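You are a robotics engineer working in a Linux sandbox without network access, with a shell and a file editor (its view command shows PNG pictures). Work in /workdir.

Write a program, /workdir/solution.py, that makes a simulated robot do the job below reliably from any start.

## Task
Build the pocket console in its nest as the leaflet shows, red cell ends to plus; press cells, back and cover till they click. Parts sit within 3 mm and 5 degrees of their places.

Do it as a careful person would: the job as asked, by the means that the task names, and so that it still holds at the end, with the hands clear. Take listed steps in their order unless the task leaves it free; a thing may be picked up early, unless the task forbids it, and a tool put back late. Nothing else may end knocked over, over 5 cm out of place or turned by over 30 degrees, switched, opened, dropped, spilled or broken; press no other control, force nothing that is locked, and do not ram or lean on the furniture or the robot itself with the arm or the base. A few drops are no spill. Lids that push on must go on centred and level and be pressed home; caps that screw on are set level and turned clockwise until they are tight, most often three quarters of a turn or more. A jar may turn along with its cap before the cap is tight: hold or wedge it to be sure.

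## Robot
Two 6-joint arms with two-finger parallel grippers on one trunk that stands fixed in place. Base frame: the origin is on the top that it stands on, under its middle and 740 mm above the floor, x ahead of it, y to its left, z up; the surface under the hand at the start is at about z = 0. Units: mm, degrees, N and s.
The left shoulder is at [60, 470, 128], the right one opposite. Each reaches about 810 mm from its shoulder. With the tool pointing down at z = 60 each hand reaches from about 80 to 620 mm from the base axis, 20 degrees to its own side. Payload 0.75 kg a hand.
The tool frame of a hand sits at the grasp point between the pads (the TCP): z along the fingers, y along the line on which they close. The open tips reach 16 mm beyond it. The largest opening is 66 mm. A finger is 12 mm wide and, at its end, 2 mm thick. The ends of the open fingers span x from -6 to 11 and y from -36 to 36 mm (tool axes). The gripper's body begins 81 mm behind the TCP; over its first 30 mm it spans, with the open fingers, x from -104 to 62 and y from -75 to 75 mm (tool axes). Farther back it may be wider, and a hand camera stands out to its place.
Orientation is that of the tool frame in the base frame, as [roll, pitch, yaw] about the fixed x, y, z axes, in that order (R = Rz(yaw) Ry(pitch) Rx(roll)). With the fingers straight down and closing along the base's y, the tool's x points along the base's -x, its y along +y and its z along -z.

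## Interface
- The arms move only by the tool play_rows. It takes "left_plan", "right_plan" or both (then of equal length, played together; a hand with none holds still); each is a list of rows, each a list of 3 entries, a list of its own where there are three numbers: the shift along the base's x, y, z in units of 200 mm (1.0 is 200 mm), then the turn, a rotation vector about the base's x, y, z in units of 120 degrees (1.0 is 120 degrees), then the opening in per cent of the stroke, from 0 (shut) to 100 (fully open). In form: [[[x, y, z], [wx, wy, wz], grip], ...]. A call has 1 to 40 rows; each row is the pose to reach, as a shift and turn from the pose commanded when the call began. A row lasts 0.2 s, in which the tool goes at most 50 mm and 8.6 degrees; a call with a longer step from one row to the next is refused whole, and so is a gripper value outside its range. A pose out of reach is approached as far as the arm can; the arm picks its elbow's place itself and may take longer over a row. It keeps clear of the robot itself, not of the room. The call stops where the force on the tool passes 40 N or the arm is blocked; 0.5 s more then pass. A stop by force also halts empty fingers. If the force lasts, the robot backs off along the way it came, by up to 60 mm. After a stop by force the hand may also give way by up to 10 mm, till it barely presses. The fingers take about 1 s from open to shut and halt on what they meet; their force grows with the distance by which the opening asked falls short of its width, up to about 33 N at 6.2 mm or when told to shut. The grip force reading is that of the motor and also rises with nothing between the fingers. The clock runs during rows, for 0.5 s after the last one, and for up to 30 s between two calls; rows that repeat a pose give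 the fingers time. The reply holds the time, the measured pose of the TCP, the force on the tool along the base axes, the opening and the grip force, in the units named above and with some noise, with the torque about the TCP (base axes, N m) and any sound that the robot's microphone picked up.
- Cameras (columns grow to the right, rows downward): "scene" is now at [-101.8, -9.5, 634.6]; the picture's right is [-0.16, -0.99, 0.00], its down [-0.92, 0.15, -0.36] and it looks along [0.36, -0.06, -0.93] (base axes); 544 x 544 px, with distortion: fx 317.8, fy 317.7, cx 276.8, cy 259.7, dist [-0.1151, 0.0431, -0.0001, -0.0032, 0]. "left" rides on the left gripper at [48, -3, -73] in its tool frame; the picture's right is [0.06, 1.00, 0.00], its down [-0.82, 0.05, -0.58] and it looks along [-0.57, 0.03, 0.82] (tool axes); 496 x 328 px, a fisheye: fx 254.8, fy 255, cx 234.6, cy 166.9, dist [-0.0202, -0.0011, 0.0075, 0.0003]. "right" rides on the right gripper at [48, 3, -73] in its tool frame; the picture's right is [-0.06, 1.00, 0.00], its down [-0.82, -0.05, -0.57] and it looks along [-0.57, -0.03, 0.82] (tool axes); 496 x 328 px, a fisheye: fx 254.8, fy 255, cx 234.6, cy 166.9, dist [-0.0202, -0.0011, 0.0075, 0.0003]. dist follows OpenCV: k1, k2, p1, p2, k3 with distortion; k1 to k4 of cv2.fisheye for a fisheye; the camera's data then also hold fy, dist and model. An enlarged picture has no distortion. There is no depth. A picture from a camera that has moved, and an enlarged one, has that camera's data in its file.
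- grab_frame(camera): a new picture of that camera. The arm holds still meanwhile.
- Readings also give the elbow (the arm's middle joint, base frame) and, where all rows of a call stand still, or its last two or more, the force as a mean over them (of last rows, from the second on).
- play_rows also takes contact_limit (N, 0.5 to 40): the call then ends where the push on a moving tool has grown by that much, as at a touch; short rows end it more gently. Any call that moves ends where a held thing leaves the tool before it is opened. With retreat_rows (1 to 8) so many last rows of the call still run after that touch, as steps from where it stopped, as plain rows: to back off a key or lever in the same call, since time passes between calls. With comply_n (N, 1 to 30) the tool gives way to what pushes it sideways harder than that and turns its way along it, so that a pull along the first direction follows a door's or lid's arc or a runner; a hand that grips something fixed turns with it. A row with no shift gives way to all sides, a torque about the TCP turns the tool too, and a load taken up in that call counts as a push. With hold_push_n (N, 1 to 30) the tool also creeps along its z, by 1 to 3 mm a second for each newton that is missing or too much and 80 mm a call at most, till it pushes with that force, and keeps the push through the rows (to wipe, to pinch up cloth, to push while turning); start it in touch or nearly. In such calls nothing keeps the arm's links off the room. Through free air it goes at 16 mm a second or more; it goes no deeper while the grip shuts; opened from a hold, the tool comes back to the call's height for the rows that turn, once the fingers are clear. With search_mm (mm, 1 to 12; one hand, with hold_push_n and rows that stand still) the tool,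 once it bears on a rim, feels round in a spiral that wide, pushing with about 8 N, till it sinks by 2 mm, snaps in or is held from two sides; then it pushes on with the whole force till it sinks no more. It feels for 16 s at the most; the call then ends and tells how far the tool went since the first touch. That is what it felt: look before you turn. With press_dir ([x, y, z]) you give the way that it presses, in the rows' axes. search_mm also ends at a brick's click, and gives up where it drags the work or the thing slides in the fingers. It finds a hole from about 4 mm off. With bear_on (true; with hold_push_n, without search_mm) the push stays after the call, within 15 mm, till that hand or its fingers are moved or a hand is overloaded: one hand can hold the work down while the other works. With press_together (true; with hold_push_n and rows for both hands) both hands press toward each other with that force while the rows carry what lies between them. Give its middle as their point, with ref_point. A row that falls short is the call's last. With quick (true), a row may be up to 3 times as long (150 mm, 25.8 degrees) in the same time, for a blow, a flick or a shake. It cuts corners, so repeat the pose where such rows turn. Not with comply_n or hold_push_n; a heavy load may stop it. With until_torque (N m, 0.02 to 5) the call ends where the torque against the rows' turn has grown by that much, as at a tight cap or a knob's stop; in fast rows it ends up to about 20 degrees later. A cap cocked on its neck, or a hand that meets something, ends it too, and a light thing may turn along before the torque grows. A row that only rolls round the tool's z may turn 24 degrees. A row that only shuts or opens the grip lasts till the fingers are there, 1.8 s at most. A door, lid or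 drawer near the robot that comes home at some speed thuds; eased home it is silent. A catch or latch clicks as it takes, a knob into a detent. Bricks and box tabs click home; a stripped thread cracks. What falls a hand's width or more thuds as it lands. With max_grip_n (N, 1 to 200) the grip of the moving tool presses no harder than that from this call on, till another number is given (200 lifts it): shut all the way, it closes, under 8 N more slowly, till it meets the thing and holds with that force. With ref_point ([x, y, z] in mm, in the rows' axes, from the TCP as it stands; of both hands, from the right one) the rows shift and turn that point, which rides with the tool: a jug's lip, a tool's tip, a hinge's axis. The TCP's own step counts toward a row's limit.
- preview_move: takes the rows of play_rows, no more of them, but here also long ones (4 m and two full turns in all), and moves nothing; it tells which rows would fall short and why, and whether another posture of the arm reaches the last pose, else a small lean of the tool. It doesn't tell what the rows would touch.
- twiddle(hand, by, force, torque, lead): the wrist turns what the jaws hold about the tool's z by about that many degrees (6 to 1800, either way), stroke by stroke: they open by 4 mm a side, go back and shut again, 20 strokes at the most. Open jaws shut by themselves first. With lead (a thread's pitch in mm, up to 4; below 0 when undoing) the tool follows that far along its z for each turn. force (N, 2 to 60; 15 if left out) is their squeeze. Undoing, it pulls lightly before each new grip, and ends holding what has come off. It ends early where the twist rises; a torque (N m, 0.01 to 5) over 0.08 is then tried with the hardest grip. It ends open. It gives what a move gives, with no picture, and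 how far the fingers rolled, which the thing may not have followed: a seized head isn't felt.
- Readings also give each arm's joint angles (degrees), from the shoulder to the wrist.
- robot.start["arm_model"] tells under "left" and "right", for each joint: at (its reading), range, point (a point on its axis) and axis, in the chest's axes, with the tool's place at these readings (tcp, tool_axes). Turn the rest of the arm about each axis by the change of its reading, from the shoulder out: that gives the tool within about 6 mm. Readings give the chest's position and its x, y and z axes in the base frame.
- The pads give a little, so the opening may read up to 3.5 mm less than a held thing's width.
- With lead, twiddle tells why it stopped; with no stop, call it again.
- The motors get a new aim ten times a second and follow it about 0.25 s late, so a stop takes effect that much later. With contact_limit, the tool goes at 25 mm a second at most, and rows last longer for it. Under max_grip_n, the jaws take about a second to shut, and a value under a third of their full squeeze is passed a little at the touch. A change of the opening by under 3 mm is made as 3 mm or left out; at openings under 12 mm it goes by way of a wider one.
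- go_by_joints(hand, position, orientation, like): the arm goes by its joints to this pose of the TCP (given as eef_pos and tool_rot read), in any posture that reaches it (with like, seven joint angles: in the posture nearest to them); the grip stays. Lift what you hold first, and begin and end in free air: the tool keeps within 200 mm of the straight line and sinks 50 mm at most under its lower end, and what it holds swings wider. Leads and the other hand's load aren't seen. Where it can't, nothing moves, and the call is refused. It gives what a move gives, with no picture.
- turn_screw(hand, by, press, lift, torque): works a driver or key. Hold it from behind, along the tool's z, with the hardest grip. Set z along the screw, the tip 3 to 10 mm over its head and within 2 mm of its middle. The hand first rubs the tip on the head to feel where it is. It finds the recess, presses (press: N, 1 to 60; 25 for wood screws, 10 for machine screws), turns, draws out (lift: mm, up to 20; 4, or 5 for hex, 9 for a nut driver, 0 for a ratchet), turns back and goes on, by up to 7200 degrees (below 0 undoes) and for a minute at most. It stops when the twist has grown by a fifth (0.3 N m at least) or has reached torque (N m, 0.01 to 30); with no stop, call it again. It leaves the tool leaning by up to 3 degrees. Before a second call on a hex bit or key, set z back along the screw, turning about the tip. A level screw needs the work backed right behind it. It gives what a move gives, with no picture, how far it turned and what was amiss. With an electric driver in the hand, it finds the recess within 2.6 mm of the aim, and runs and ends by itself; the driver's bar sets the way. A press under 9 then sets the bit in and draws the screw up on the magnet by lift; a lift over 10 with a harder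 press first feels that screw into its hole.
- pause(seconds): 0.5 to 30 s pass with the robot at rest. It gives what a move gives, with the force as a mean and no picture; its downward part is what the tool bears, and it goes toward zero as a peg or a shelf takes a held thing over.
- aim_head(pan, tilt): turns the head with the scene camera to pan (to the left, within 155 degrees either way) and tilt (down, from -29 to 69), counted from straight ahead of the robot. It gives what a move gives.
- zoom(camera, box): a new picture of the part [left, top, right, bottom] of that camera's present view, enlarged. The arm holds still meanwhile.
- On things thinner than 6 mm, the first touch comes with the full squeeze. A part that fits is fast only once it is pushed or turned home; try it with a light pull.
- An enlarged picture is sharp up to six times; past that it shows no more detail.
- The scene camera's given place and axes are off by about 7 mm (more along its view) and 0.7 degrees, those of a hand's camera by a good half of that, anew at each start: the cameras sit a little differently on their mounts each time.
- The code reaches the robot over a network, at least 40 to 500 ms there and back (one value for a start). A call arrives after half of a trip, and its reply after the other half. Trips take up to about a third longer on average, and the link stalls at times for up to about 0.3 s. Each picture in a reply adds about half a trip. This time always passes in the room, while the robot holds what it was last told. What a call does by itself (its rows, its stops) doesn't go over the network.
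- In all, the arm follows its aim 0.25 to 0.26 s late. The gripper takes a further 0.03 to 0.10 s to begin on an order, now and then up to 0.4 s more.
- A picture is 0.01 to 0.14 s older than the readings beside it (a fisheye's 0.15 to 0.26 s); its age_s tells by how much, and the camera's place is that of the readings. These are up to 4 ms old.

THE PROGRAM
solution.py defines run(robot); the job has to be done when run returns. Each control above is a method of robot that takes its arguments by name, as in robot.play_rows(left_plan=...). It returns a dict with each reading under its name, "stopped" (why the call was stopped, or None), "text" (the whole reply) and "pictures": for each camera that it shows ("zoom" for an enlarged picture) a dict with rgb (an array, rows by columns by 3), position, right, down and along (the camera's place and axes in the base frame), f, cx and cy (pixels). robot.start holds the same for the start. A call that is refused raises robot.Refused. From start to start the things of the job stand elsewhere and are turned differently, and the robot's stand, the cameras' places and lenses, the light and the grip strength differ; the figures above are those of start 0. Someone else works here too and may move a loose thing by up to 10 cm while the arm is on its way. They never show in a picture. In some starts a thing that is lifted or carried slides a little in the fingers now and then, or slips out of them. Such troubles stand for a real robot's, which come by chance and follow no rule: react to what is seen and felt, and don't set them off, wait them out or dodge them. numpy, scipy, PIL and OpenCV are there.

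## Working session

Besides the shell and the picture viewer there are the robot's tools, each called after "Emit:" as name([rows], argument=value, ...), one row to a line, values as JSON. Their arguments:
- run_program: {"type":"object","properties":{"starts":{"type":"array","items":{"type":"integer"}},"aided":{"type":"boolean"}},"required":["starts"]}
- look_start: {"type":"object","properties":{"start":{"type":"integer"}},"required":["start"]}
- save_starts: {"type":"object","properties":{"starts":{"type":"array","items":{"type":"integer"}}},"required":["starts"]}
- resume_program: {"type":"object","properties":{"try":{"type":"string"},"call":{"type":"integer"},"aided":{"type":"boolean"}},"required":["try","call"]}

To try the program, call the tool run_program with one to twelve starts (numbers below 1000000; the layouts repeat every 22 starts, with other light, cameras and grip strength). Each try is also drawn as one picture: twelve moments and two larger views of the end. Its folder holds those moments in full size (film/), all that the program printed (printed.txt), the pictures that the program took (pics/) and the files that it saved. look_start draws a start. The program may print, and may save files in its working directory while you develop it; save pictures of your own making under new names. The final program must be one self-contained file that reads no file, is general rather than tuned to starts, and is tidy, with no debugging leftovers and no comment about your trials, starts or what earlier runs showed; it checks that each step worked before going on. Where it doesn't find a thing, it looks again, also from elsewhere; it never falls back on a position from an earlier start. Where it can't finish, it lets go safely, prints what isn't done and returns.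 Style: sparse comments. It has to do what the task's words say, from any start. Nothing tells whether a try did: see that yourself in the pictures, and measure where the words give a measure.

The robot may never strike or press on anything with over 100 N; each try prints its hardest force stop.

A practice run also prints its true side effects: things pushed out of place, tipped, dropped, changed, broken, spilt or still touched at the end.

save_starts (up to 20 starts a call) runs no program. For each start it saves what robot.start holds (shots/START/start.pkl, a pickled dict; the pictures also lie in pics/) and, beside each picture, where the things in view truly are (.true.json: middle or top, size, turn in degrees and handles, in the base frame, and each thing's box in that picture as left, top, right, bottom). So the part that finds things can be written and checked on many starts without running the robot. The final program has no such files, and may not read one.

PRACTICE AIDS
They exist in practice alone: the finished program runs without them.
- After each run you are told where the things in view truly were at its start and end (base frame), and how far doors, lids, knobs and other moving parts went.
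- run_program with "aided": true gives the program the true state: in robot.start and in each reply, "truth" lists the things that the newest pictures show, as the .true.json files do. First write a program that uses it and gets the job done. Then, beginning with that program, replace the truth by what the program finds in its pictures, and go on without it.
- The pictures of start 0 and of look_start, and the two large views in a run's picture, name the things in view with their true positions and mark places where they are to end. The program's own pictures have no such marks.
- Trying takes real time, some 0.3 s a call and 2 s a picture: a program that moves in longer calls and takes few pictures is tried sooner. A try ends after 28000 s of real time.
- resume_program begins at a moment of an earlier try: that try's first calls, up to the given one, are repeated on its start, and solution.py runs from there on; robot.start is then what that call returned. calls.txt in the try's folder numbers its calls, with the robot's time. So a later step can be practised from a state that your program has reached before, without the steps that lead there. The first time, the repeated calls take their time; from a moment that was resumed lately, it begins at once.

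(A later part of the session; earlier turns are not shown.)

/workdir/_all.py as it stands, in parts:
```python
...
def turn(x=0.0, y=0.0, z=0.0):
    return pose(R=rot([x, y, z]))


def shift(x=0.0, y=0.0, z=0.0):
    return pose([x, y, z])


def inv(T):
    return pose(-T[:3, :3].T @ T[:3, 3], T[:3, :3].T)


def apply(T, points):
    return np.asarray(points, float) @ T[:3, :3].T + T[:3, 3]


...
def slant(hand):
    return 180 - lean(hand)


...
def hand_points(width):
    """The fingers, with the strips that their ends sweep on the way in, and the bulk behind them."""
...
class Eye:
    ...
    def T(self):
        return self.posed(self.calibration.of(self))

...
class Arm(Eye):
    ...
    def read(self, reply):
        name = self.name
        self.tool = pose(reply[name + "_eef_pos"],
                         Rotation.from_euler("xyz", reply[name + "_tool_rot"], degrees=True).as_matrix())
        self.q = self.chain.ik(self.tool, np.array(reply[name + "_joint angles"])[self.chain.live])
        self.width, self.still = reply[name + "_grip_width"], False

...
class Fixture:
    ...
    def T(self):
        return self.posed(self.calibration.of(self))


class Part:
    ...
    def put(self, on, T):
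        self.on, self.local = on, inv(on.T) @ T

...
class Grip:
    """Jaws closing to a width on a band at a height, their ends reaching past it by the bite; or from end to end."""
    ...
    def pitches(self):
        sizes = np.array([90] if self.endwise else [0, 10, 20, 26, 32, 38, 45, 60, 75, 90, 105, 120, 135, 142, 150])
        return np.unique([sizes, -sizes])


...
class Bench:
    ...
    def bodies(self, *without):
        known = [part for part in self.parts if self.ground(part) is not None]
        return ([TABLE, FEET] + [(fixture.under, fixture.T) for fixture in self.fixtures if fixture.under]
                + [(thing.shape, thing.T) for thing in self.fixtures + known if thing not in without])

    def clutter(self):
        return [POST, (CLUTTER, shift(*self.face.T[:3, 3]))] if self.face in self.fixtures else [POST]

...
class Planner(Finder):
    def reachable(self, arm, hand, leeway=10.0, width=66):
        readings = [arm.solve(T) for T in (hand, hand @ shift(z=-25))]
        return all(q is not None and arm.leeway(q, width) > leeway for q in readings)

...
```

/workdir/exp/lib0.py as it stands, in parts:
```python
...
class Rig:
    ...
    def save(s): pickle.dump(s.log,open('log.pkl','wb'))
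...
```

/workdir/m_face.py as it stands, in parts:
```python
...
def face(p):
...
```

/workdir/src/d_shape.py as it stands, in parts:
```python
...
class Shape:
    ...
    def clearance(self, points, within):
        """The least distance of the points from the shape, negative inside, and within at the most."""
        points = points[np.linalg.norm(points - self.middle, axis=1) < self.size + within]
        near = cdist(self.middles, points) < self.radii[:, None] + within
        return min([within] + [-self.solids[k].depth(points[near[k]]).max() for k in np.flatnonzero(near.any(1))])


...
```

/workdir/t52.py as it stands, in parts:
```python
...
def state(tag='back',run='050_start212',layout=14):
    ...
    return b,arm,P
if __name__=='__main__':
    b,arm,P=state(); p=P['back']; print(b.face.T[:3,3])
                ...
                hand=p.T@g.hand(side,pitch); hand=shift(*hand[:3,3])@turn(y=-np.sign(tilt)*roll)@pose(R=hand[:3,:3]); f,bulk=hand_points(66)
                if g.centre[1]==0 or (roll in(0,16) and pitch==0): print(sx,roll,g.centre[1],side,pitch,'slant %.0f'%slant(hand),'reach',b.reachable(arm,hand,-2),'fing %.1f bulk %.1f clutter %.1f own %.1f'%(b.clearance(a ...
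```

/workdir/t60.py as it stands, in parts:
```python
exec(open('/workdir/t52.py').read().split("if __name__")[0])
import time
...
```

```bash
cd /workdir && python - <<'E'
from PIL import Image
import glob
fs=['runs/058_start234/pics/%d_%s.png'%(n,c) for n,c in ((1090,'left'),(1098,'left'),(1102,'left'),(1111,'zoom'),(1118,'left'),(1123,'left'),(1124,'zoom'),(1130,'zoom'))]
W=Image.new('RGB',(1600,800))
for i,f in enumerate(fs):
    try:
        im=Image.open(f); im.thumbnail((400,400)); W.paste(im,((i%4)*400,(i//4)*400))
    except Exception as e: print(e)
W.save('v/a.png')
E
cat > t61.py <<'E'
exec(open('/workdir/t52.py').read().split("if __name__")[0])
b,arm,P=state(); p=P['back']
extra=[Grip(45.9, 15.6, 2.5, (0,180), y=y) for y in (49,-49)]+[Grip(43+2*7.4,15.6,2.5,(90,-90),y=0)][:0]
for sx,tilt in ((49,43),(-49,-43)):
    p.put(b.face,b.face.T@shift(sx,-1,26)@turn(y=tilt)@shift(*-p.shape.middle)); bodies=b.bodies(p)
    for g in extra:
        for pitch in g.pitches():
            fingers = apply(g.hand(g.sides[0], pitch), hand_points(g.width + 1.0)[0])
            own=p.shape.clearance(fingers,1.0)
            for side in g.sides:
                hand=p.T@g.hand(side,pitch)
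                if slant(hand)<52:
                    f,bulk=hand_points(round(g.width)+8)
                    print(sx,g.centre[1],side,pitch,'own %.2f'%own,'slant %.0f'%slant(hand),'reach',b.reachable(arm,hand,-2),'fing %.1f bulk %.1f clutter %.1f own8 %.1f'%(b.clearance(apply(hand,f),bodies),b.clearance(apply(hand,bulk),bodies,60),b.clearance(apply(hand,bulk),b.clutter(),60),p.shape.clearance(apply(inv(p.T)@hand,f),3)))
E
OMP_NUM_THREADS=1 timeout 500 python t61.py; grep -n "def clearance" -A16 src/d_shape.py; grep -n "def hand_points" -A22 src/*.py | cut -d- -f2- | cut -c1-140
```

```text
[Errno 2] No such file or directory: 'runs/058_start234/pics/1090_left.png'
[Errno 2] No such file or directory: 'runs/058_start234/pics/1098_left.png'
[Errno 2] No such file or directory: 'runs/058_start234/pics/1102_left.png'
[Errno 2] No such file or directory: 'runs/058_start234/pics/1111_zoom.png'
[Errno 2] No such file or directory: 'runs/058_start234/pics/1118_left.png'
[Errno 2] No such file or directory: 'runs/058_start234/pics/1130_zoom.png'
49 49 0 -90 own -0.00 slant 47 reach True fing 3.1 bulk 12.4 clutter -2.3 own8 -0.0
49 49 0 -75 own -0.58 slant 32 reach True fing 4.0 bulk 17.3 clutter 36.8 own8 -0.6
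49 49 0 -60 own 0.01 slant 17 reach True fing 4.0 bulk 31.1 clutter 54.7 own8 0.0
49 49 0 -45 own 0.01 slant 2 reach True fing 4.0 bulk 42.9 clutter 20.9 own8 0.0
49 49 0 -38 own 0.01 slant 5 reach True fing 4.0 bulk 60.0 clutter 6.7 own8 0.0
49 49 0 -32 own 0.05 slant 11 reach True fing 4.0 bulk 60.0 clutter -4.4 own8 0.0
49 49 0 -26 own 0.01 slant 17 reach True fing 4.0 bulk 60.0 clutter -15.5 own8 0.0
49 49 0 -20 own 0.01 slant 23 reach True fing 4.0 bulk 60.0 clutter -27.5 own8 0.0
49 49 0 -10 own 0.01 slant 33 reach True fing 4.0 bulk 50.9 clutter -44.3 own8 0.0
49 49 0 0 own 0.07 slant 43 reach True fing 4.0 bulk 26.0 clutter -48.7 own8 0.1
49 49 180 0 own 0.07 slant 43 reach True fing 4.0 bulk 43.3 clutter -44.8 own8 0.1
49 49 180 10 own 0.07 slant 33 reach True fing 4.0 bulk 59.5 clutter -11.1 own8 0.1
49 49 180 20 own 0.03 slant 23 reach True fing 4.0 bulk 60.0 clutter 9.8 own8 0.0
49 49 180 26 own 0.02 slant 17 reach True fing 4.0 bulk 60.0 clutter 18.9 own8 0.0
49 49 180 32 own 0.04 slant 11 reach True fing 4.0 bulk 60.0 clutter 28.9 own8 0.0
49 49 180 38 own 0.03 slant 5 reach True fing 4.0 bulk 60.0 clutter 39.6 own8 0.0
49 49 180 45 own 0.01 slant 2 reach True fing 4.0 bulk 60.0 clutter 52.9 own8 0.0
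49 49 180 60 own 0.01 slant 17 reach True fing 4.0 bulk 54.3 clutter 51.6 own8 0.0
49 49 180 75 own -0.63 slant 32 reach True fing 4.0 bulk 28.0 clutter 33.7 own8 -0.6
49 49 180 90 own -0.00 slant 47 reach True fing -2.8 bulk 12.6 clutter -2.3 own8 -0.0
49 -49 0 -90 own -0.00 slant 47 reach True fing 3.1 bulk 12.4 clutter 13.8 own8 -0.0
49 -49 0 -75 own -0.58 slant 32 reach True fing 4.0 bulk 17.3 clutter 45.1 own8 -0.6
49 -49 0 -60 own 0.01 slant 17 reach True fing 4.0 bulk 39.7 clutter 56.3 own8 0.0
49 -49 0 -45 own 0.01 slant 2 reach True fing 4.0 bulk 56.9 clutter 22.4 own8 0.0
49 -49 0 -38 own 0.01 slant 5 reach True fing 4.0 bulk 60.0 clutter 8.3 own8 0.0
49 -49 0 -32 own 0.05 slant 11 reach False fing 4.0 bulk 60.0 clutter -2.8 own8 0.0
49 -49 0 -26 own 0.01 slant 17 reach False fing 4.0 bulk 60.0 clutter -13.9 own8 0.0
49 -49 0 -20 own 0.01 slant 23 reach False fing 4.0 bulk 60.0 clutter -25.9 own8 0.0
49 -49 0 -10 own 0.01 slant 33 reach False fing 4.0 bulk 50.9 clutter -42.7 own8 0.0
49 -49 0 0 own 0.07 slant 43 reach False fing 4.0 bulk 26.0 clutter -48.7 own8 0.1
49 -49 180 0 own 0.07 slant 43 reach False fing 4.0 bulk 43.3 clutter -43.2 own8 0.1
49 -49 180 10 own 0.07 slant 33 reach False fing 4.0 bulk 59.5 clutter -9.5 own8 0.1
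49 -49 180 20 own 0.03 slant 23 reach False fing 4.0 bulk 60.0 clutter 11.4 own8 0.0
49 -49 180 26 own 0.02 slant 17 reach False fing 4.0 bulk 60.0 clutter 20.5 own8 0.0
49 -49 180 32 own 0.04 slant 11 reach True fing 4.0 bulk 60.0 clutter 30.5 own8 0.0
49 -49 180 38 own 0.03 slant 5 reach True fing 4.0 bulk 60.0 clutter 41.2 own8 0.0
49 -49 180 45 own 0.01 slant 2 reach True fing 4.0 bulk 60.0 clutter 54.5 own8 0.0
49 -49 180 60 own 0.01 slant 17 reach True fing 4.0 bulk 54.3 clutter 51.6 own8 0.0
49 -49 180 75 own -0.63 slant 32 reach True fing 4.0 bulk 28.0 clutter 33.8 own8 -0.6
49 -49 180 90 own -0.00 slant 47 reach True fing -2.8 bulk 12.6 clutter 13.8 own8 0.0
-49 49 180 -90 own -0.00 slant 47 reach True fing 3.1 bulk 10.2 clutter 47.1 own8 0.0
-49 49 180 -75 own -0.58 slant 32 reach True fing 4.0 bulk 17.3 clutter 41.3 own8 -0.6
-49 49 180 -60 own 0.01 slant 17 reach True fing 4.0 bulk 31.1 clutter 7.4 own8 0.0
-49 49 180 -45 own 0.01 slant 2 reach True fing 4.0 bulk 42.9 clutter -20.9 own8 0.0
-49 49 180 -38 own 0.01 slant 5 reach True fing 4.0 bulk 60.0 clutter -31.0 own8 0.0
-49 49 180 -32 own 0.05 slant 11 reach True fing 4.0 bulk 60.0 clutter -26.8 own8 0.0
-49 49 180 -26 own 0.01 slant 17 reach True fing 4.0 bulk 49.1 clutter -21.2 own8 0.0
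-49 49 180 -20 own 0.01 slant 23 reach True fing 4.0 bulk 35.1 clutter -31.4 own8 0.0
-49 49 180 -10 own 0.01 slant 33 reach True fing 4.0 bulk 10.9 clutter -30.6 own8 0.0
-49 49 0 0 own 0.07 slant 43 reach True fing 4.0 bulk 3.3 clutter -30.9 own8 0.1
-49 49 180 0 own 0.07 slant 43 reach True fing 4.0 bulk -14.0 clutter -30.2 own8 0.1
-49 49 0 10 own 0.07 slant 33 reach True fing 4.0 bulk 19.5 clutter -30.9 own8 0.1
-49 49 0 20 own 0.03 slant 23 reach True fing 4.0 bulk 35.0 clutter -31.4 own8 0.0
-49 49 0 26 own 0.02 slant 17 reach True fing 4.0 bulk 43.6 clutter -21.2 own8 0.0
-49 49 0 32 own 0.04 slant 11 reach True fing 4.0 bulk 51.7 clutter -8.7 own8 0.0
-49 49 0 38 own 0.03 slant 5 reach True fing 4.0 bulk 59.1 clutter -0.0 own8 0.0
-49 49 0 45 own 0.01 slant 2 reach True fing 4.0 bulk 60.0 clutter 11.2 own8 0.0
-49 49 0 60 own 0.01 slant 17 reach True fing 4.0 bulk 54.3 clutter 38.6 own8 0.0
-49 49 0 75 own -0.63 slant 32 reach True fing 4.0 bulk 35.8 clutter 60.0 own8 -0.6
-49 49 0 90 own -0.00 slant 47 reach True fing -2.8 bulk 12.0 clutter 43.6 own8 -0.0
-49 -49 180 -90 own -0.00 slant 47 reach False fing 3.1 bulk 10.3 clutter 48.7 own8 0.0
-49 -49 180 -75 own -0.58 slant 32 reach True fing 4.0 bulk 17.3 clutter 41.3 own8 -0.6
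-49 -49 180 -60 own 0.01 slant 17 reach True fing 4.0 bulk 39.7 clutter 7.4 own8 0.0
-49 -49 180 -45 own 0.01 slant 2 reach True fing 4.0 bulk 56.9 clutter -21.3 own8 0.0
-49 -49 180 -38 own 0.01 slant 5 reach True fing 4.0 bulk 60.0 clutter -33.0 own8 0.0
-49 -49 180 -32 own 0.05 slant 11 reach True fing 4.0 bulk 60.0 clutter -30.0 own8 0.0
-49 -49 180 -26 own 0.01 slant 17 reach True fing 4.0 bulk 49.1 clutter -31.8 own8 0.0
-49 -49 180 -20 own 0.01 slant 23 reach True fing 4.0 bulk 35.1 clutter -33.0 own8 0.0
-49 -49 180 -10 own 0.01 slant 33 reach True fing 4.0 bulk 10.9 clutter -32.7 own8 0.0
-49 -49 0 0 own 0.07 slant 43 reach True fing 4.0 bulk 8.0 clutter -31.6 own8 0.1
-49 -49 180 0 own 0.07 slant 43 reach True fing 4.0 bulk -14.0 clutter -31.7 own8 0.1
-49 -49 0 10 own 0.07 slant 33 reach True fing 4.0 bulk 19.5 clutter -32.6 own8 0.1
-49 -49 0 20 own 0.03 slant 23 reach True fing 4.0 bulk 35.0 clutter -18.7 own8 0.0
-49 -49 0 26 own 0.02 slant 17 reach True fing 4.0 bulk 43.6 clutter -8.5 own8 0.0
-49 -49 0 32 own 0.04 slant 11 reach True fing 4.0 bulk 51.7 clutter 2.7 own8 0.0
-49 -49 0 38 own 0.03 slant 5 reach True fing 4.0 bulk 59.1 clutter 14.7 own8 0.0
-49 -49 0 45 own 0.01 slant 2 reach True fing 4.0 bulk 60.0 clutter 28.7 own8 0.0
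-49 -49 0 60 own 0.01 slant 17 reach True fing 4.0 bulk 54.3 clutter 55.2 own8 0.0
-49 -49 0 75 own -0.63 slant 32 reach True fing 4.0 bulk 33.4 clutter 60.0 own8 -0.6
-49 -49 0 90 own -0.00 slant 47 reach False fing -2.8 bulk 16.1 clutter 45.2 own8 0.0
97:    def clearance(self, points, within):
98-        """The least distance of the points from the shape, negative inside, and within at the most."""
99-        points = points[np.linalg.norm(points - self.middle, axis=1) < self.size + within]
100-        near = cdist(self.middles, points) < self.radii[:, None] + within
101-        return min([within] + [-self.solids[k].depth(points[near[k]]).max() for k in np.flatnonzero(near.any(1))])
102-
103-
104-def cast(bodies, origin, rays):
105-    """Distance, shaded colour and body number of what each ray meets; bodies are (shape, pose)."""
106-    distance, colour, owner = np.full(len(rays), np.inf), np.full((len(rays), 3), np.nan), np.full(len(rays), -1)
107-    for number, (shape, T) in enumerate(bodies):
108-        o, d = apply(inv(T), origin), rays @ T[:3, :3]
109-        to = shape.middle - o
110-        passing = np.flatnonzero(to @ to - (d @ to) ** 2 < shape.size ** 2)
111-        to = shape.middles - o
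112-        near = np.sum(to ** 2, 1) - (d[passing] @ to.T) ** 2 < shape.radii ** 2
113-        for k in np.flatnonzero(near.any(0)):
src/e_models.py:167:def hand_points(width):
168-    """The fingers, with the strips that their ends sweep on the way in, and the bulk behind them."""
169-    fingers = jaws(width).solids
170-    swept = [block(-5, 5, s * width / 2, s * (width / 2 + 0.1), -12, 0) for s in SIGNS]
171-    bulk = [block(-108, 58, -75, 75, -127, -96), block(-40, 40, -40, 40, -230, -127),
172-            slab(0, 0, 42, 42, -25, 0).moved(shift(44, 0, -88) @ turn(y=-35))]
173-    return (np.vstack([skin(f, 1.3, 0.3) for f in fingers[::3]] + [skin(s, 2.0) for s in swept]
174-                      + [skin(f, 5.0) for f in fingers]), np.vstack([skin(b, 18.0) for b in bulk]))
175-
176-
177-TABLE = Shape([block(-400, 900, -900, 900, -30, 0, MAT, traced=False)]), np.eye(4)
178-FEET = Shape([prism(circle(60, y, r, 8), z0, z1, traced=False) for y in (-470, 470)
179-              for r, z0, z1 in ((105, 0, 12.5), (65, 12.5, 80))] + [disc(0, 0, 48, 0, 40, traced=False)]), np.eye(4)
180-POST = Shape([disc(0, 0, 34, 40, 600)]), np.eye(4)
181-CLUTTER = Shape([prism(rectangle(148, 430, -310, 350), 0, 270, top=rectangle(220, 430, -310, 350)),
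182-                 prism(rectangle(60, 215, -610, -398), 0, 100, top=rectangle(85, 190, -580, -425)),
183-                 block(50, 190, 450, 590, 0, 45)])  # room for the leaflet and the heaps of cloth, from the nest
```

View /workdir/v/a.png

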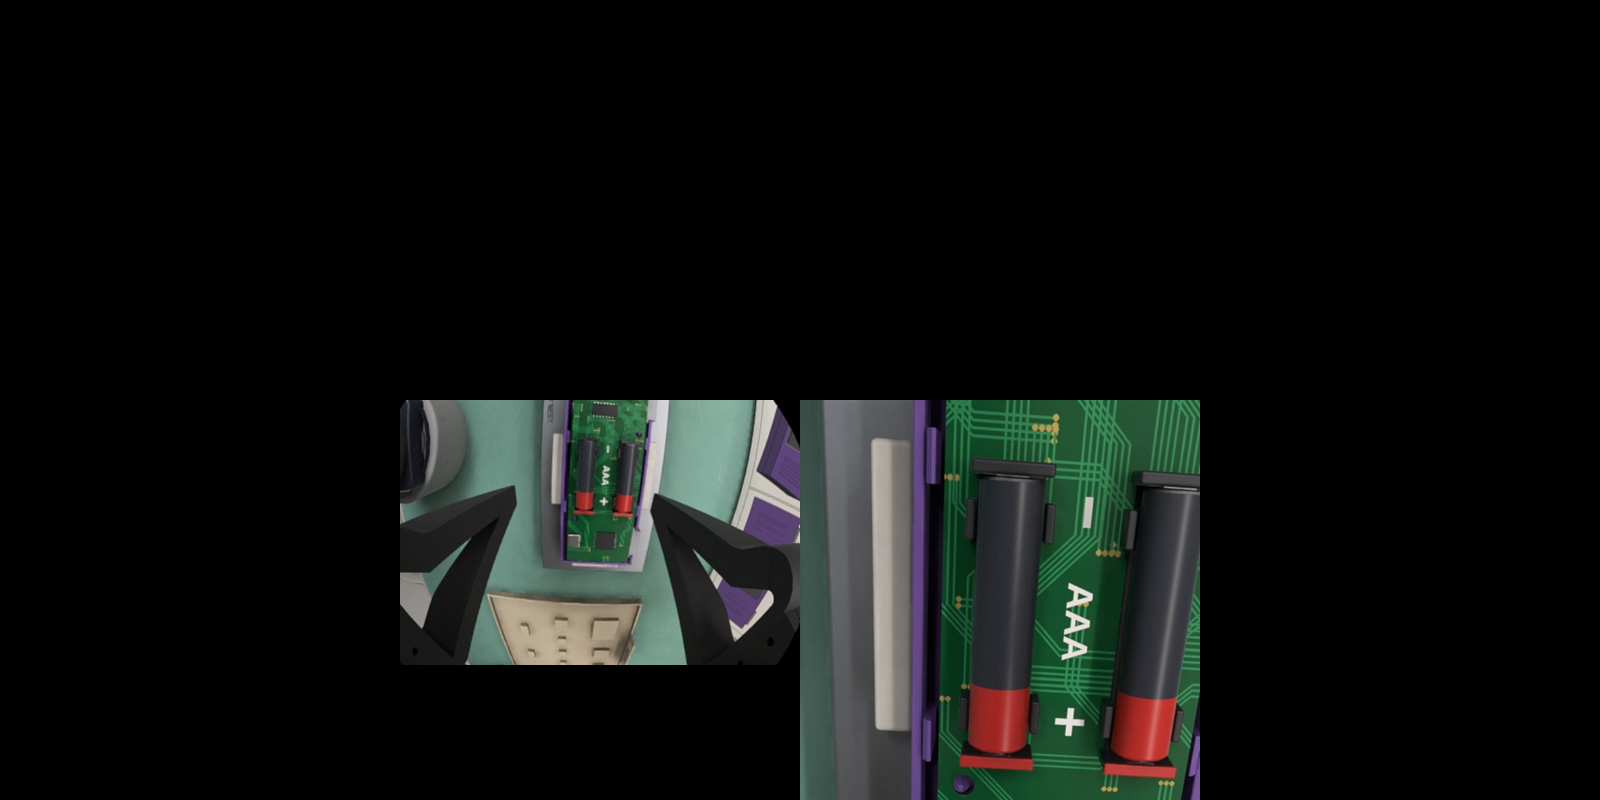

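```bash
cd /workdir && ls runs/058_start234/pics | grep png | sort -n | tail -75 | paste - - - - - - - - ; sed -n 1,96p src/d_shape.py; sed -n '1030,1084p' runs/058_start234/calls.txt | paste - - - -;  sed -n '1136,1200p' runs/058_start234/calls.txt | paste - - - -
```

```text
1229_zoom.png	1233_left.png	1234_zoom.png	1240_zoom.png	1241_zoom.png	1242_zoom.png	1246_left.png	1247_zoom.png
1251_left.png	1252_zoom.png	1256_left.png	1257_zoom.png	1262_zoom.png	1263_zoom.png	1264_zoom.png	1268_left.png
1269_zoom.png	1273_left.png	1274_zoom.png	1278_left.png	1279_zoom.png	1285_zoom.png	1286_zoom.png	1287_zoom.png
1291_left.png	1292_zoom.png	1296_left.png	1297_zoom.png	1301_left.png	1302_zoom.png	1307_zoom.png	1308_zoom.png
1309_zoom.png	1314_left.png	1315_zoom.png	1319_left.png	1320_zoom.png	1324_left.png	1325_zoom.png	1331_zoom.png
1332_zoom.png	1333_zoom.png	1337_left.png	1338_zoom.png	1342_left.png	1343_zoom.png	1347_left.png	1348_zoom.png
1353_zoom.png	1354_zoom.png	1355_zoom.png	1359_left.png	1360_zoom.png	1365_left.png	1366_zoom.png	1370_left.png
1371_zoom.png	1377_zoom.png	1378_zoom.png	1379_zoom.png	1383_left.png	1384_zoom.png	1388_left.png	1389_zoom.png
1393_left.png	1394_zoom.png	1399_zoom.png	1400_zoom.png	1401_zoom.png	1405_left.png	1406_zoom.png	1410_left.png
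1411_zoom.png	1415_left.png	1416_zoom.png					


# ---------------------------------------------------------------- solid models

class Solid:
    """A convex body between two outlines with equally many corners, less any holes."""

    def __init__(self, low, high, colour=None, holes=(), traced=True):
        self.low, self.high = np.array(low, float), np.array(high, float)
        self.colour, self.holes, self.traced = colour, list(holes), traced
        corners = np.vstack([self.low, self.high])
        self.middle = corners.mean(0)
        self.radius = np.linalg.norm(corners - self.middle, axis=1).max()
        low2, high2 = np.roll(self.low, -1, 0), np.roll(self.high, -1, 0)
        caps = [np.cross(ring, np.roll(ring, -1, 0)).sum(0) for ring in (self.low, self.high)]
        normals = unit(np.vstack([np.cross(high2 - self.low, self.high - low2), caps]))
        on = np.vstack([(self.low + high2) / 2, self.low.mean(0), self.high.mean(0)])
        self.normals = normals * np.where(np.sum(normals * (on - self.middle), 1) < 0, -1, 1)[:, None]
        self.offsets = (corners @ self.normals.T).max(0)
        n = len(self.low)
        side = self.normals[:n]
        self.edges = np.concatenate([
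            np.stack([self.high, high2, side, np.tile(self.normals[-1], (n, 1))], 1),
            np.stack([self.low, low2, side, np.tile(self.normals[-2], (n, 1))], 1),
            np.stack([self.low, self.high, side, np.roll(side, 1, 0)], 1)])
        if np.linalg.norm(self.high.mean(0) - self.low.mean(0)) < 0.15:
            self.edges = self.edges[:n]

    def moved(self, T):
        return Solid(apply(T, self.low), apply(T, self.high), self.colour,
                     [h.moved(T) for h in self.holes], self.traced)

    def span(self, origin, rays):
        slope = rays @ self.normals.T
        t = (self.offsets - self.normals @ origin) / np.where(np.abs(slope) < 1e-9, 1e-9, slope)
        ins, outs = np.where(slope < -1e-9, t, -1e9), np.where(slope >= -1e-9, t, 1e9)
        return ins.max(1), outs.min(1), ins.argmax(1), outs.argmin(1)

    def hit(self, origin, rays):
        t, end, face, _ = self.span(origin, rays)
        normal = self.normals[face]
        spans = [(h, *h.span(origin, rays)) for h in self.holes]
        for hole, a, b, _, out in spans * min(len(spans), 2):
            through = (a <= t + 1e-2) & (b > t) & (b > a)
            t = np.where(through, b, t)
            normal[through] = -hole.normals[out[through]]
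        return np.where((t < end - 2e-2) & (t > 0), t, np.inf), normal

    def depth(self, points):
        """How far points lie inside (negative: at least that far outside)."""
        d = (self.offsets - points @ self.normals.T).min(-1)
        for hole in self.holes:
            d = np.minimum(d, -hole.depth(points))
        return d


def prism(outline, z0, z1, colour=None, top=None, **more):
    outline = np.asarray(outline, float)
    top = outline if top is None else np.asarray(top, float)
    return Solid(np.c_[outline, np.full(len(outline), z0)], np.c_[top, np.full(len(top), z1)], colour, **more)


def rectangle(x0, x1, y0, y1):
    return [(x0, y0), (x1, y0), (x1, y1), (x0, y1)]


def block(x0, x1, y0, y1, z0, z1, colour=None, **more):
    return prism(rectangle(x0, x1, y0, y1), z0, z1, colour, **more)


def slab(x, y, dx, dy, z0, z1, colour=None, **more):
    return block(x - dx / 2, x + dx / 2, y - dy / 2, y + dy / 2, z0, z1, colour, **more)


def circle(x, y, r, n=32):
    a = (np.arange(n) + 0.5) * 2 * np.pi / n
    return np.c_[np.cos(a), np.sin(a)] * r * (1 + 3.3 / n ** 2) + (x, y)


def disc(x, y, r, z0, z1, colour=None, r1=None, **more):
    n = 32 if r > 4 else 20
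    return prism(circle(x, y, r, n), z0, z1, colour, circle(x, y, r1 or r, n), **more)


class Shape:
    def __init__(self, solids):
        self.solids = solids
        self.middles = np.array([s.middle for s in solids])
        self.radii = np.array([s.radius for s in solids])
        traced = [(p, p is not s) for s in solids if s.traced for p in [s] + s.holes if p.traced]
        self.edges = np.concatenate([p.edges for p, _ in traced]) if traced else np.zeros((0, 4, 3))
        self.hollow = np.concatenate([np.full(len(p.edges), h) for p, h in traced] + [np.zeros(0, bool)])
        self.corners = np.vstack([np.vstack([s.low, s.high]) for s in solids])
        self.middle = (self.corners.min(0) + self.corners.max(0)) / 2
        self.size = np.linalg.norm(self.corners - self.middle, axis=1).max()

1030 1385.2 s play_rows	1031 1385.5 s grab_frame	1032 1386.1 s grab_frame	1033 1386.7 s zoom
1034 1388.2 s play_rows	1035 1389.5 s play_rows	1036 1390.8 s play_rows	1037 1392.1 s play_rows
1038 1393.3 s play_rows	1039 1394.5 s play_rows	1040 1395.8 s play_rows	1041 1397.0 s play_rows
1042 1398.2 s play_rows	1043 1399.6 s play_rows	1044 1400.8 s play_rows	1045 1402.0 s play_rows
1046 1403.2 s play_rows	1047 1404.5 s play_rows	1048 1405.7 s play_rows	1049 1407.0 s play_rows
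1050 1408.2 s play_rows	1051 1409.5 s play_rows	1052 1410.7 s play_rows	1053 1411.9 s play_rows
1054 1413.2 s play_rows	1055 1414.6 s play_rows	1056 1416.0 s play_rows	1057 1417.6 s play_rows
1058 1418.8 s play_rows	1059 1420.1 s play_rows	1060 1421.3 s play_rows	1061 1422.9 s play_rows
1062 1423.2 s preview_move	1063 1425.4 s play_rows	1064 1426.4 s play_rows	1065 1426.7 s grab_frame
1066 1427.2 s zoom	1067 1427.7 s preview_move	1068 1430.7 s play_rows	1069 1431.7 s play_rows
1070 1432.0 s grab_frame	1071 1432.5 s zoom	1072 1433.5 s preview_move	1073 1433.9 s preview_move
1074 1437.3 s play_rows	1075 1438.3 s play_rows	1076 1438.6 s grab_frame	1077 1439.1 s grab_frame
1078 1440.9 s play_rows	1079 1442.1 s play_rows	1080 1443.3 s play_rows	1081 1444.5 s play_rows
1082 1445.8 s play_rows	1083 1447.0 s play_rows	1084 1448.2 s play_rows	
1136 1547.8 s zoom	1137 1548.3 s zoom	1138 1549.4 s preview_move	1139 1553.4 s play_rows
1140 1554.4 s play_rows	1141 1554.7 s grab_frame	1142 1555.3 s zoom	1143 1555.9 s preview_move
1144 1559.5 s play_rows	1145 1560.5 s play_rows	1146 1560.8 s grab_frame	1147 1561.4 s zoom
1148 1562.1 s preview_move	1149 1565.5 s play_rows	1150 1566.5 s play_rows	1151 1566.8 s grab_frame
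1152 1567.3 s zoom	1153 1598.9 s play_rows	1154 1600.0 s go_by_joints	1155 1600.3 s preview_move
1156 1604.3 s play_rows	1157 1604.6 s zoom	1158 1606.7 s zoom	1159 1607.2 s zoom
1160 1608.3 s preview_move	1161 1612.3 s play_rows	1162 1613.3 s play_rows	1163 1613.6 s grab_frame
1164 1614.2 s zoom	1165 1614.8 s preview_move	1166 1618.4 s play_rows	1167 1619.4 s play_rows
1168 1619.7 s grab_frame	1169 1620.2 s zoom	1170 1620.9 s preview_move	1171 1624.3 s play_rows
1172 1625.3 s play_rows	1173 1625.6 s grab_frame	1174 1626.2 s zoom	1175 1657.7 s play_rows
1176 1658.8 s go_by_joints	1177 1659.1 s preview_move	1178 1663.1 s play_rows	1179 1663.4 s zoom
1180 1665.5 s zoom	1181 1665.9 s zoom	1182 1667.1 s preview_move	1183 1671.1 s play_rows
1184 1672.1 s play_rows	1185 1672.4 s grab_frame	1186 1673.0 s zoom	1187 1673.6 s preview_move
1188 1677.2 s play_rows	1189 1678.2 s play_rows	1190 1678.5 s grab_frame	1191 1679.0 s zoom
1192 1679.8 s preview_move	1193 1683.2 s play_rows	1194 1684.2 s play_rows	1195 1684.5 s grab_frame
1196 1685.0 s zoom	1197 1716.6 s play_rows	1198 1717.7 s go_by_joints	1199 1718.0 s preview_move
1200 1722.0 s play_rows			
```

```bash
cd /workdir && ls runs/058_start234/pics | grep png | sort -n | awk -F_ '$1>1120 && $1<1200' | paste - - - - - - - -; python - <<'E'
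from PIL import Image
import glob,os
fs=sorted([f for f in glob.glob('runs/058_start234/pics/*.png') if 1135<int(os.path.basename(f).split('_')[0])<1190],key=lambda f:int(os.path.basename(f).split('_')[0]))
print(len(fs))
W=Image.new('RGB',(1600,990))
from PIL import ImageDraw
for i,f in enumerate(fs[:12]):
    im=Image.open(f).convert('RGB'); im.thumbnail((400,330)); ImageDraw.Draw(im).text((4,4),os.path.basename(f),fill=(255,255,0)); W.paste(im,((i%4)*400,(i//4)*330))
W.save('v/a.png')
E
```

```text
1123_left.png	1124_zoom.png	1128_left.png	1129_zoom.png	1134_left.png	1135_left.png	1148_left.png	1156_left.png
1160_left.png	1170_zoom.png	1171_zoom.png	1172_zoom.png	1177_left.png	1178_zoom.png	1182_left.png	1183_zoom.png
1188_left.png	1189_zoom.png	1194_zoom.png	1195_zoom.png	1196_zoom.png			
12
```

View /workdir/v/a.png

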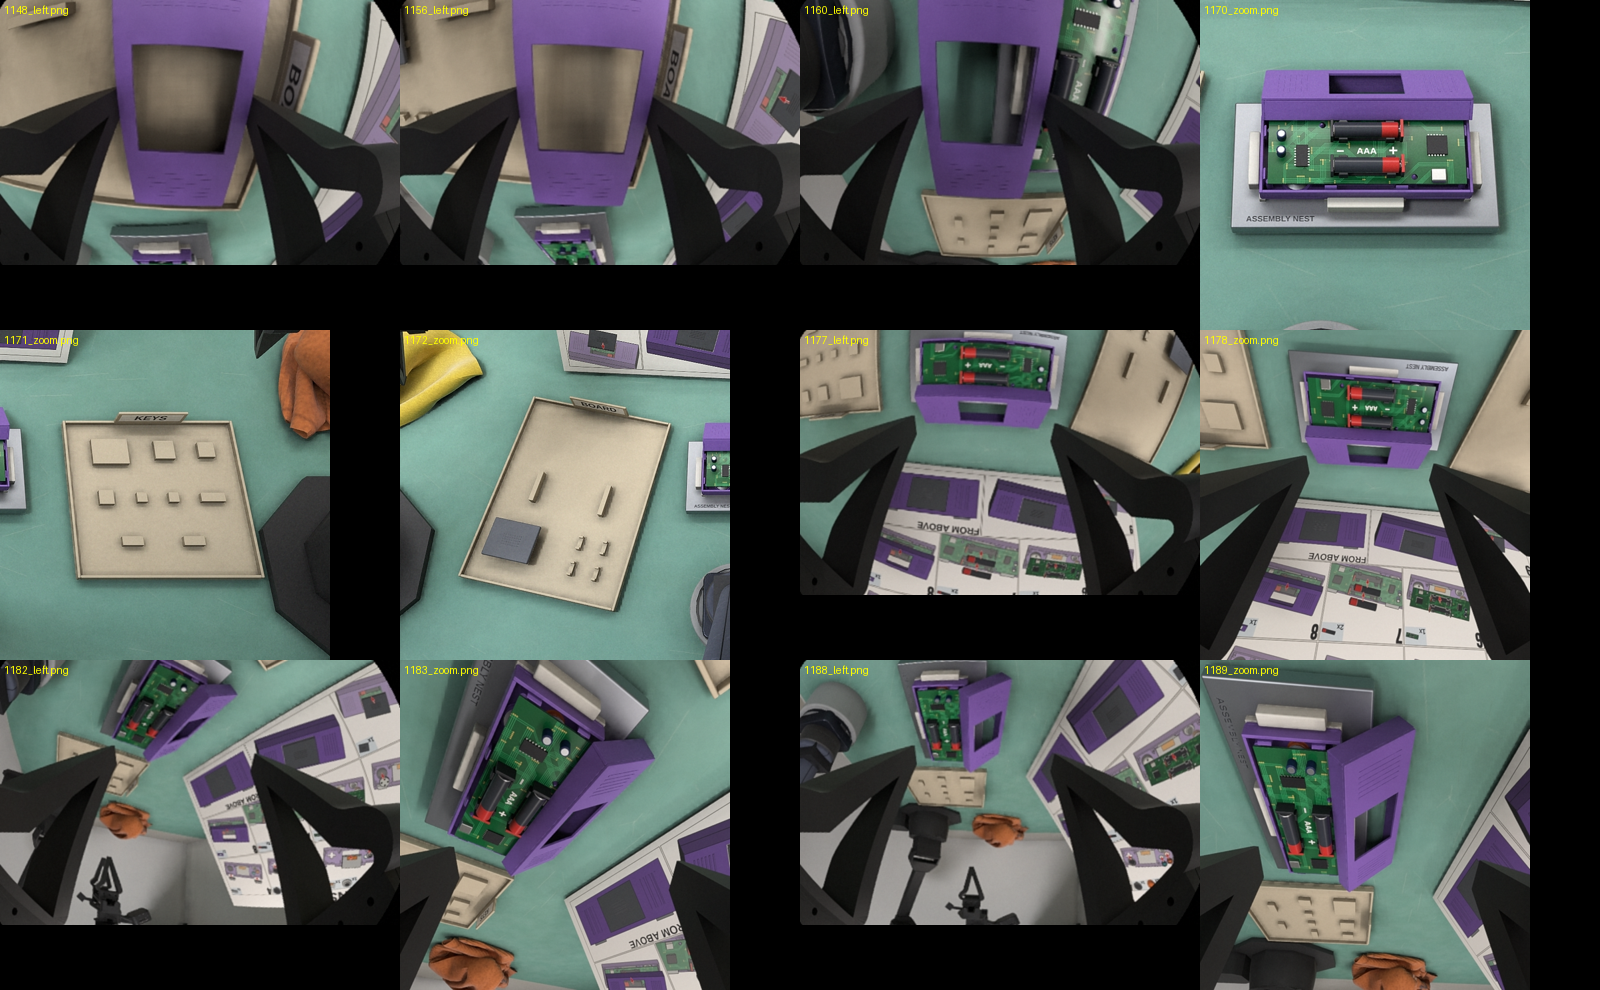

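```bash
cd /workdir && cat src/h_parts.py; grep -n "def skin" -A14 src/*.py | cut -d- -f3- | cut -c1-130; cat ed.py; cat exp/log.py | head -90
```

```text
# ---------------------------------------------------------------- finding and measuring parts

class Finder(Bench):
    def arm_for(self, part, point):
        own, other = (self.left, self.right) if part.tray is self.boards else (self.right, self.left)
        return own if np.linalg.norm((point - own.base)[:2]) < 595 else other

    def glance(self, arm, point):
        """Checks the hand against the fixture next to a point; tells whether that was made out."""
        fixture = self.nearest(point)
        found = fit([arm.picture()], fixture.shape, fixture.T, self.around(fixture), 2.0, (2, 2, 1.5, 1, 1, 1),
                    centre=apply(inv(fixture.T), point))
        seen = found.score > GOOD - 0.1 and found.count > 40
        if seen:
            self.calibration.observe(arm, fixture, found)
        return seen

    def colours(self, view, part, middle, half, pitch):
        """A view laid out round a point, and how much each spot in it looks like the part."""
        sheet = Sheet(view, self.around(part)(view) + self.clutter(), middle, (half, half), pitch)
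        yaws = [0] if part.axis == 2 or part.turns == 4 else np.arange(0, 360 / part.turns, 10)
        return sheet, sheet.merit([(part.shape, shift(*-part.shape.middle))], yaws)[0]

    def spots(self, view, part, middle, half, pitch, count):
        sheet, merit = self.colours(view, part, middle, half, pitch)
        return [(merit[k], sheet.points[k]) for k in sheet.peaks(merit, part.shape.size + 3, count) if merit[k] > 0.1]

    def candidates(self, part, last):
        """Places where a part may be: near its last, as the head sees the bench, and as the hands do."""
        if last is not None:
            yield last
        origin, seen = part.tray.T[:3, 3] if last is None else last, []
        fixtures = sorted(self.fixtures, key=lambda fixture: np.linalg.norm(fixture.T[:3, 3] - origin))
        self.look_round()
        for fixture in fixtures:
            middle = fixture.T[:3, 3] + [0, 0, 20 if fixture is self.face else 10]
            seen += self.spots(self.head.picture(middle, 185), part, middle, 180, 1.2, 3)
        reach = 130 if last is None else 40
        seen.sort(key=lambda spot: 0.003 * max(0.0, np.linalg.norm(spot[1] - origin) - reach) - spot[0])
        yield from [point for _, point in seen[:5]]
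        for fixture, (x, y) in product(fixtures, ((0, 0), (-60, -60), (60, -60), (60, 60), (-60, 60))):
            middle = fixture.T[:3, 3] + [x, y, 10]
            arm = self.arm_for(part, middle)
            with suppress(NoWay):
                self.take_turn(arm)
                self.view_from(arm, middle, 220, YAWS + (180 if x < 0 else 0), 20)
                yield from [point for _, point in self.spots(arm.picture(), part, middle, 110, 1.0, 1)]

    def study(self, part, point):
        """Looks at a place from several sides, and takes note of the part if it is there."""
        arm, size = self.arm_for(part, point), part.shape.size
        self.take_turn(arm)
        arm.set_opening(66)
        relief = Relief(self.bodies(part), point, part)
        places, chance = relief.places(point)
        views, yaws, votes, distance = [], [], 0, 100 + 2 * size
        for slant in (15, 50, 50):
            order = sorted(YAWS - 70 * part.sought, key=lambda yaw: (
                self.hidden(point, part, arm, vantage(point, distance, yaw, slant)),
                -min([100] + [abs(wrap(yaw - other)) for other in yaws[1:]])))
            yaws.append(self.view_from(arm, point, distance, order, slant))
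            self.glance(arm, point)
            half = size + min(size, 14) + 14 if views else 2 * size + 30
            views.append(arm.picture(point, half))
            sheet, merit = self.colours(views[-1], part, point, half, size / 14)
            votes = votes + sheet.behind(np.maximum(merit, 0), places) * chance
            point = places[votes.argmax()]
            if votes.max() < 0.04:
                return False
        found = recognise(views, relief, point, self.around(part))
        T = found.T
        sunk = self.clearance(apply(T, part.points), [(self.face.shape, self.face.T)]) < -1.5
        if found.score < GOOD - 0.04 or found.count < 80 or sunk:
            return False
        if part.axis == 1:
            T = part.like(T, turn(z=np.degrees(np.arctan2(-T[0, 1], T[1, 1]))))
        part.put(self.nearest(point), self.settled(part, T))
        part.known = True
        return True

    def settled(self, part, T):
        """The pose set right on the ground, if it is nearly so."""
        middle = apply(T, part.shape.middle)
        flat = shift(*middle) @ pose(R=between(T[:3, 2], [0, 0, 1.0])) @ shift(*-middle) @ T
        height = flat[2, 3] - self.level(middle, part)
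        return shift(z=-height) @ flat if lean(T) < 3.5 and abs(height) < 0.8 else T

    def locate(self, part):
        last, empty = part.middle if self.ground(part) is not None else None, []
        part.on = None
        for point in self.candidates(part, last):
            if all(np.linalg.norm((point - other)[:2]) > 12 for other in empty):
                with suppress(Trouble):
                    if self.study(part, point):
                        return
                    empty.append(point)
        part.sought += 1
        raise Trouble(f"the {part.name} was not found")

    def close_up(self, arm, part):
        return arm.picture(part.middle, part.shape.size + 9) if part.shape.size < 50 else arm.picture()

    def measure(self, view, part, spread, prior=None, axes=np.eye(3)):
        """The pose of a part that is about where it is thought to be; None if it is not made out there."""
        def refine(T):
            return fit([view], part.shape, T, around, 1.5, spread, part.T if prior is None else prior, axes)

        around = self.around(part)
        best = refine(part.T)
        if best.score < GOOD + 0.12:
            shifted = slide(view, part.shape, part.T, around(view), 5.0, (-6, 0, 6))[0]
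            best = max(best, refine(shifted), key=lambda f: f.score)
        if part.pitch:
            best = max([best] + [refine(best.T @ turn(z=spin)) for spin in (-16, -8, 8, 16)], key=lambda f: f.evidence)
        return part.like(best.T, part.T) if best.score > GOOD - 0.1 and best.count > 15 else None
src/e_models.py:156:def skin(solid, pitch, part=1.0):
    """Points all over a solid's sides, from its high end over the given part of its length."""
    length, points = np.linalg.norm(solid.high - solid.low, axis=1).max() * part, []
    for s in np.linspace(0, part, 2 + int(length / pitch)):
        ring = solid.high + s * (solid.low - solid.high)
        for a, b in zip(ring, np.roll(ring, -1, 0)):
            points.append(np.linspace(a, b, 1 + int(np.linalg.norm(b - a) / pitch), endpoint=False))
    return np.vstack(points)


@lru_cache(maxsize=None)
def hand_points(width):
    """The fingers, with the strips that their ends sweep on the way in, and the bulk behind them."""
    fingers = jaws(width).solids
    swept = [block(-5, 5, s * width / 2, s * (width / 2 + 0.1), -12, 0) for s in SIGNS]
def rep(f,a,b,n=1):
    p='/workdir/src/'+f; s=open(p).read()
    assert s.count(a)>=1, (f,a[:60])
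    assert n==0 or s.count(a)==n, (f,s.count(a),a[:60])
    open(p,'w').write(s.replace(a,b))
def span(f,a,z,b):
    """replaces from the start of a up to (not including) z"""
    p='/workdir/src/'+f; s=open(p).read(); i=s.index(a); j=s.index(z,i) if z else len(s)
    open(p,'w').write(s[:i]+b+s[j:])


import pickle, time
LOG=[]; _P=[]; T00=time.time()
def say(*a):
    _P.append(' '.join(str(np.round(x,2)) if isinstance(x,(float,np.ndarray,np.floating)) else str(x) for x in a)); open('say.txt','a').write(_P[-1]+'\n')
np.set_printoptions(precision=2,suppress=True,linewidth=200,legacy="1.25")
NPIC=[0]; VIEWS={}; NOW=[0.0]; BENCH=[None]
_pic=Eye.picture
def _picture(self,point=None,radius=0.0):
    v=_pic(self,point,radius); NPIC[0]+=1; v.n=NPIC[0]; v.eye=self.name; v.width=getattr(self,'width',0)
    d={k:x for k,x in v.__dict__.items() if k not in('rgb','own','slopes')}; d['hand']=self.T; d['t']=NOW[0]; d['q']=getattr(self,'q',None)
    d['jpg']=cv2.imencode('.jpg',v.rgb[...,::-1],[cv2.IMWRITE_JPEG_QUALITY,96,cv2.IMWRITE_JPEG_SAMPLING_FACTOR,cv2.IMWRITE_JPEG_SAMPLING_FACTOR_444])[1]
    b=BENCH[0]
    if b: d['world']={t.name:t.T for t in b.fixtures+[p for p in b.parts if b.ground(p) is not None]}
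    VIEWS[v.n]=d
    return v
Eye.picture=_picture
_read=Arm.read
_se=Arm.settle
def _settle(self):
    T0=self.T; n0=len(LOG); _se(self); d=gap(T0,self.T)
    if np.linalg.norm(d[:3])>0.35: say('     DRIFT',d,len(LOG)-n0)
Arm.settle=_settle
def _rd(self,reply):
    _read(self,reply); NOW[0]=reply['time']; self.reply=reply
    LOG.append(dict(kind='read',arm=self.name,t=reply['time'],q=self.q.copy(),T=self.T if self in self.calibration.slots else None,cmd=getattr(self,'command',None),w=self.width,opening=getattr(self,'opening',66),f=reply[self.name+'_ft_force'],ff=reply[self.name+'_finger_force'],stopped=reply.get('stopped'),truth=reply.get('truth'),
       extra={k:v for k,v in reply.items() if not k.startswith(('stops','left','right','chest','head','pictures','text','truth','time','stopped','arm_model'))}))
    if LOG[-1]['extra'] or reply.get('stopped'): say('     EXTRA',LOG[-1]['extra'],reply.get('stopped'))
    for line in reply.get('text','').split('\n'):
        if any(w in line.lower() for w in ('click','sound','thud','heard')): say('     TEXT',line)
Arm.read=_rd
import traceback
def _short(x):
    if isinstance(x,Fit): return f'Fit({x.score:.2f},{int(x.count)})'
    if isinstance(x,(Part,Fixture,Eye)): return x.name
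    if isinstance(x,np.ndarray) and x.shape==(4,4): return f'<{x[0,3]:.1f} {x[1,3]:.1f} {x[2,3]:.1f} l{lean(x):.0f}>'
    if isinstance(x,np.ndarray): return str(x) if x.size<7 else '..'
    if isinstance(x,(float,np.floating)): return f'{x:.2f}'
    if isinstance(x,(tuple,list)): return '('+' '.join(_short(y) for y in x[:7])+')'
    if isinstance(x,Grip): return f'grip{x.width}/{x.centre[2]}'
    return str(x)[:40]
DEPTH=[0]
def watch(cls,name,args=True):
    f=getattr(cls,name)
    def g(self,*a,**k):
        t0=NOW[0]; n0=len(LOG); DEPTH[0]+=1; r='?'
        try:
            r=f(self,*a,**k); return r
        except Exception as e: r='!! '+str(e); raise
        finally:
            DEPTH[0]-=1; calls=sum(l['kind']=='read' for l in LOG[n0:])
            if name=='fit_in': say('     WALL',round(time.time()-T00),'cpu',round(time.process_time())); dump()
            say(f'{t0:4.0f}+{NOW[0]-t0:<3.0f}#{NPIC[0]:<3}'+' '*DEPTH[0]+name,*([_short(x) for x in a[:args if args is not True else 9]] if args else []),f'[{calls}]','->',r if isinstance(r,str) else _short(r),*([self.left(a[0]),gap(self.T,a[0])[3:].round(1)] if isinstance(self,Arm) else []))
            LOG.append(dict(kind='call',name=name,t0=t0,t=NOW[0],n0=n0,a=[x for x in a if isinstance(x,np.ndarray)]))
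    setattr(cls,name,g)
for n in ('creep','guide','align'): watch(Arm,n,1)
for n in ('take_stock','study','locate','choose_grasp','resting','pick','set_down','seat','let_go','fit_in','attempt','press','recover','look_round','calibrate'): watch(Builder,n,2)
_lih=Builder.look_in_hand
def _look(self,arm):
    L=arm.load.local.copy(); n0=len(LOG); r=_lih(self,arm); m=shift(*arm.load.shape.middle); say('     in hand',f'#{NPIC[0]}',r,[round(l['score'],2) for l in LOG[n0:] if l['kind']=='fit'],gap(L@m,arm.load.local@m),'at',(arm.load.local@m)[:3,3],'hold z',(arm.hold@m)[2,3],'w',arm.width); return r
Builder.look_in_hand=_look
_fit=fit
def fit(views,shape,T,*a,**k):
    F=_fit(views,shape,T,*a,**k); b=BENCH[0]
    name=([t.name for t in [b.face,b.keys,b.boards]+b.parts if t.shape is shape] or ['other'])[0] if b else '?'
    LOG.append(dict(kind='fit',name=name,views=[getattr(v,'n',0) for v in views],T0=T,T=F.T,score=F.score,count=F.count,t=NOW[0]))
    return F
_obs=Calibration.observe
def _observe(self,eye,fixture,found):
    c=shift(*apply(inv(found.T),found.centre)); d=gap(fixture.T@c,found.T@c); _obs(self,eye,fixture,found)
    say(f'{NOW[0]:4.0f}    #{NPIC[0]:<3}   obs',eye.name,fixture.name,found.score,int(found.count),d,eye.trim)
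Calibration.observe=_observe
_bi=Bench.__init__
def _binit(self,robot):
    _bi(self,robot); BENCH[0]=self
Bench.__init__=_binit
def dump(): pickle.dump(dict(log=LOG,views=VIEWS),open('log.pkl','wb'))
_sits=Builder.inspect
def _s(self,arm,part):
    r=_sits(self,arm,part); F=[l for l in LOG if l['kind']=='fit'][-7 if part.shaky else -3:]; goal=part.base.T@part.seat; c=shift(*part.shape.middle); miss=gap(goal@c,part.like(part.T,goal)@c)
    say(f'{NOW[0]:4.0f}    #{NPIC[0]:<3}   SITS',part.name,np.round(r,1),miss.round(1),round(max(f['score'] for f in F),2),'C'*self.robot.clicks); return r
Builder.inspect=_s
_push=Arm.push
def _p(self,way):
    T=self.T; _push(self,way); say('     push',gap(T,self.T),'z',self.T[2,3],'f',np.array(self.reply[self.name+'_ft_force']),BENCH[0].robot.clicks)
Arm.push=_p
_cf=Arm.can_follow
def _c(self,path):
    pm=self.robot.preview_move; box=[]
```

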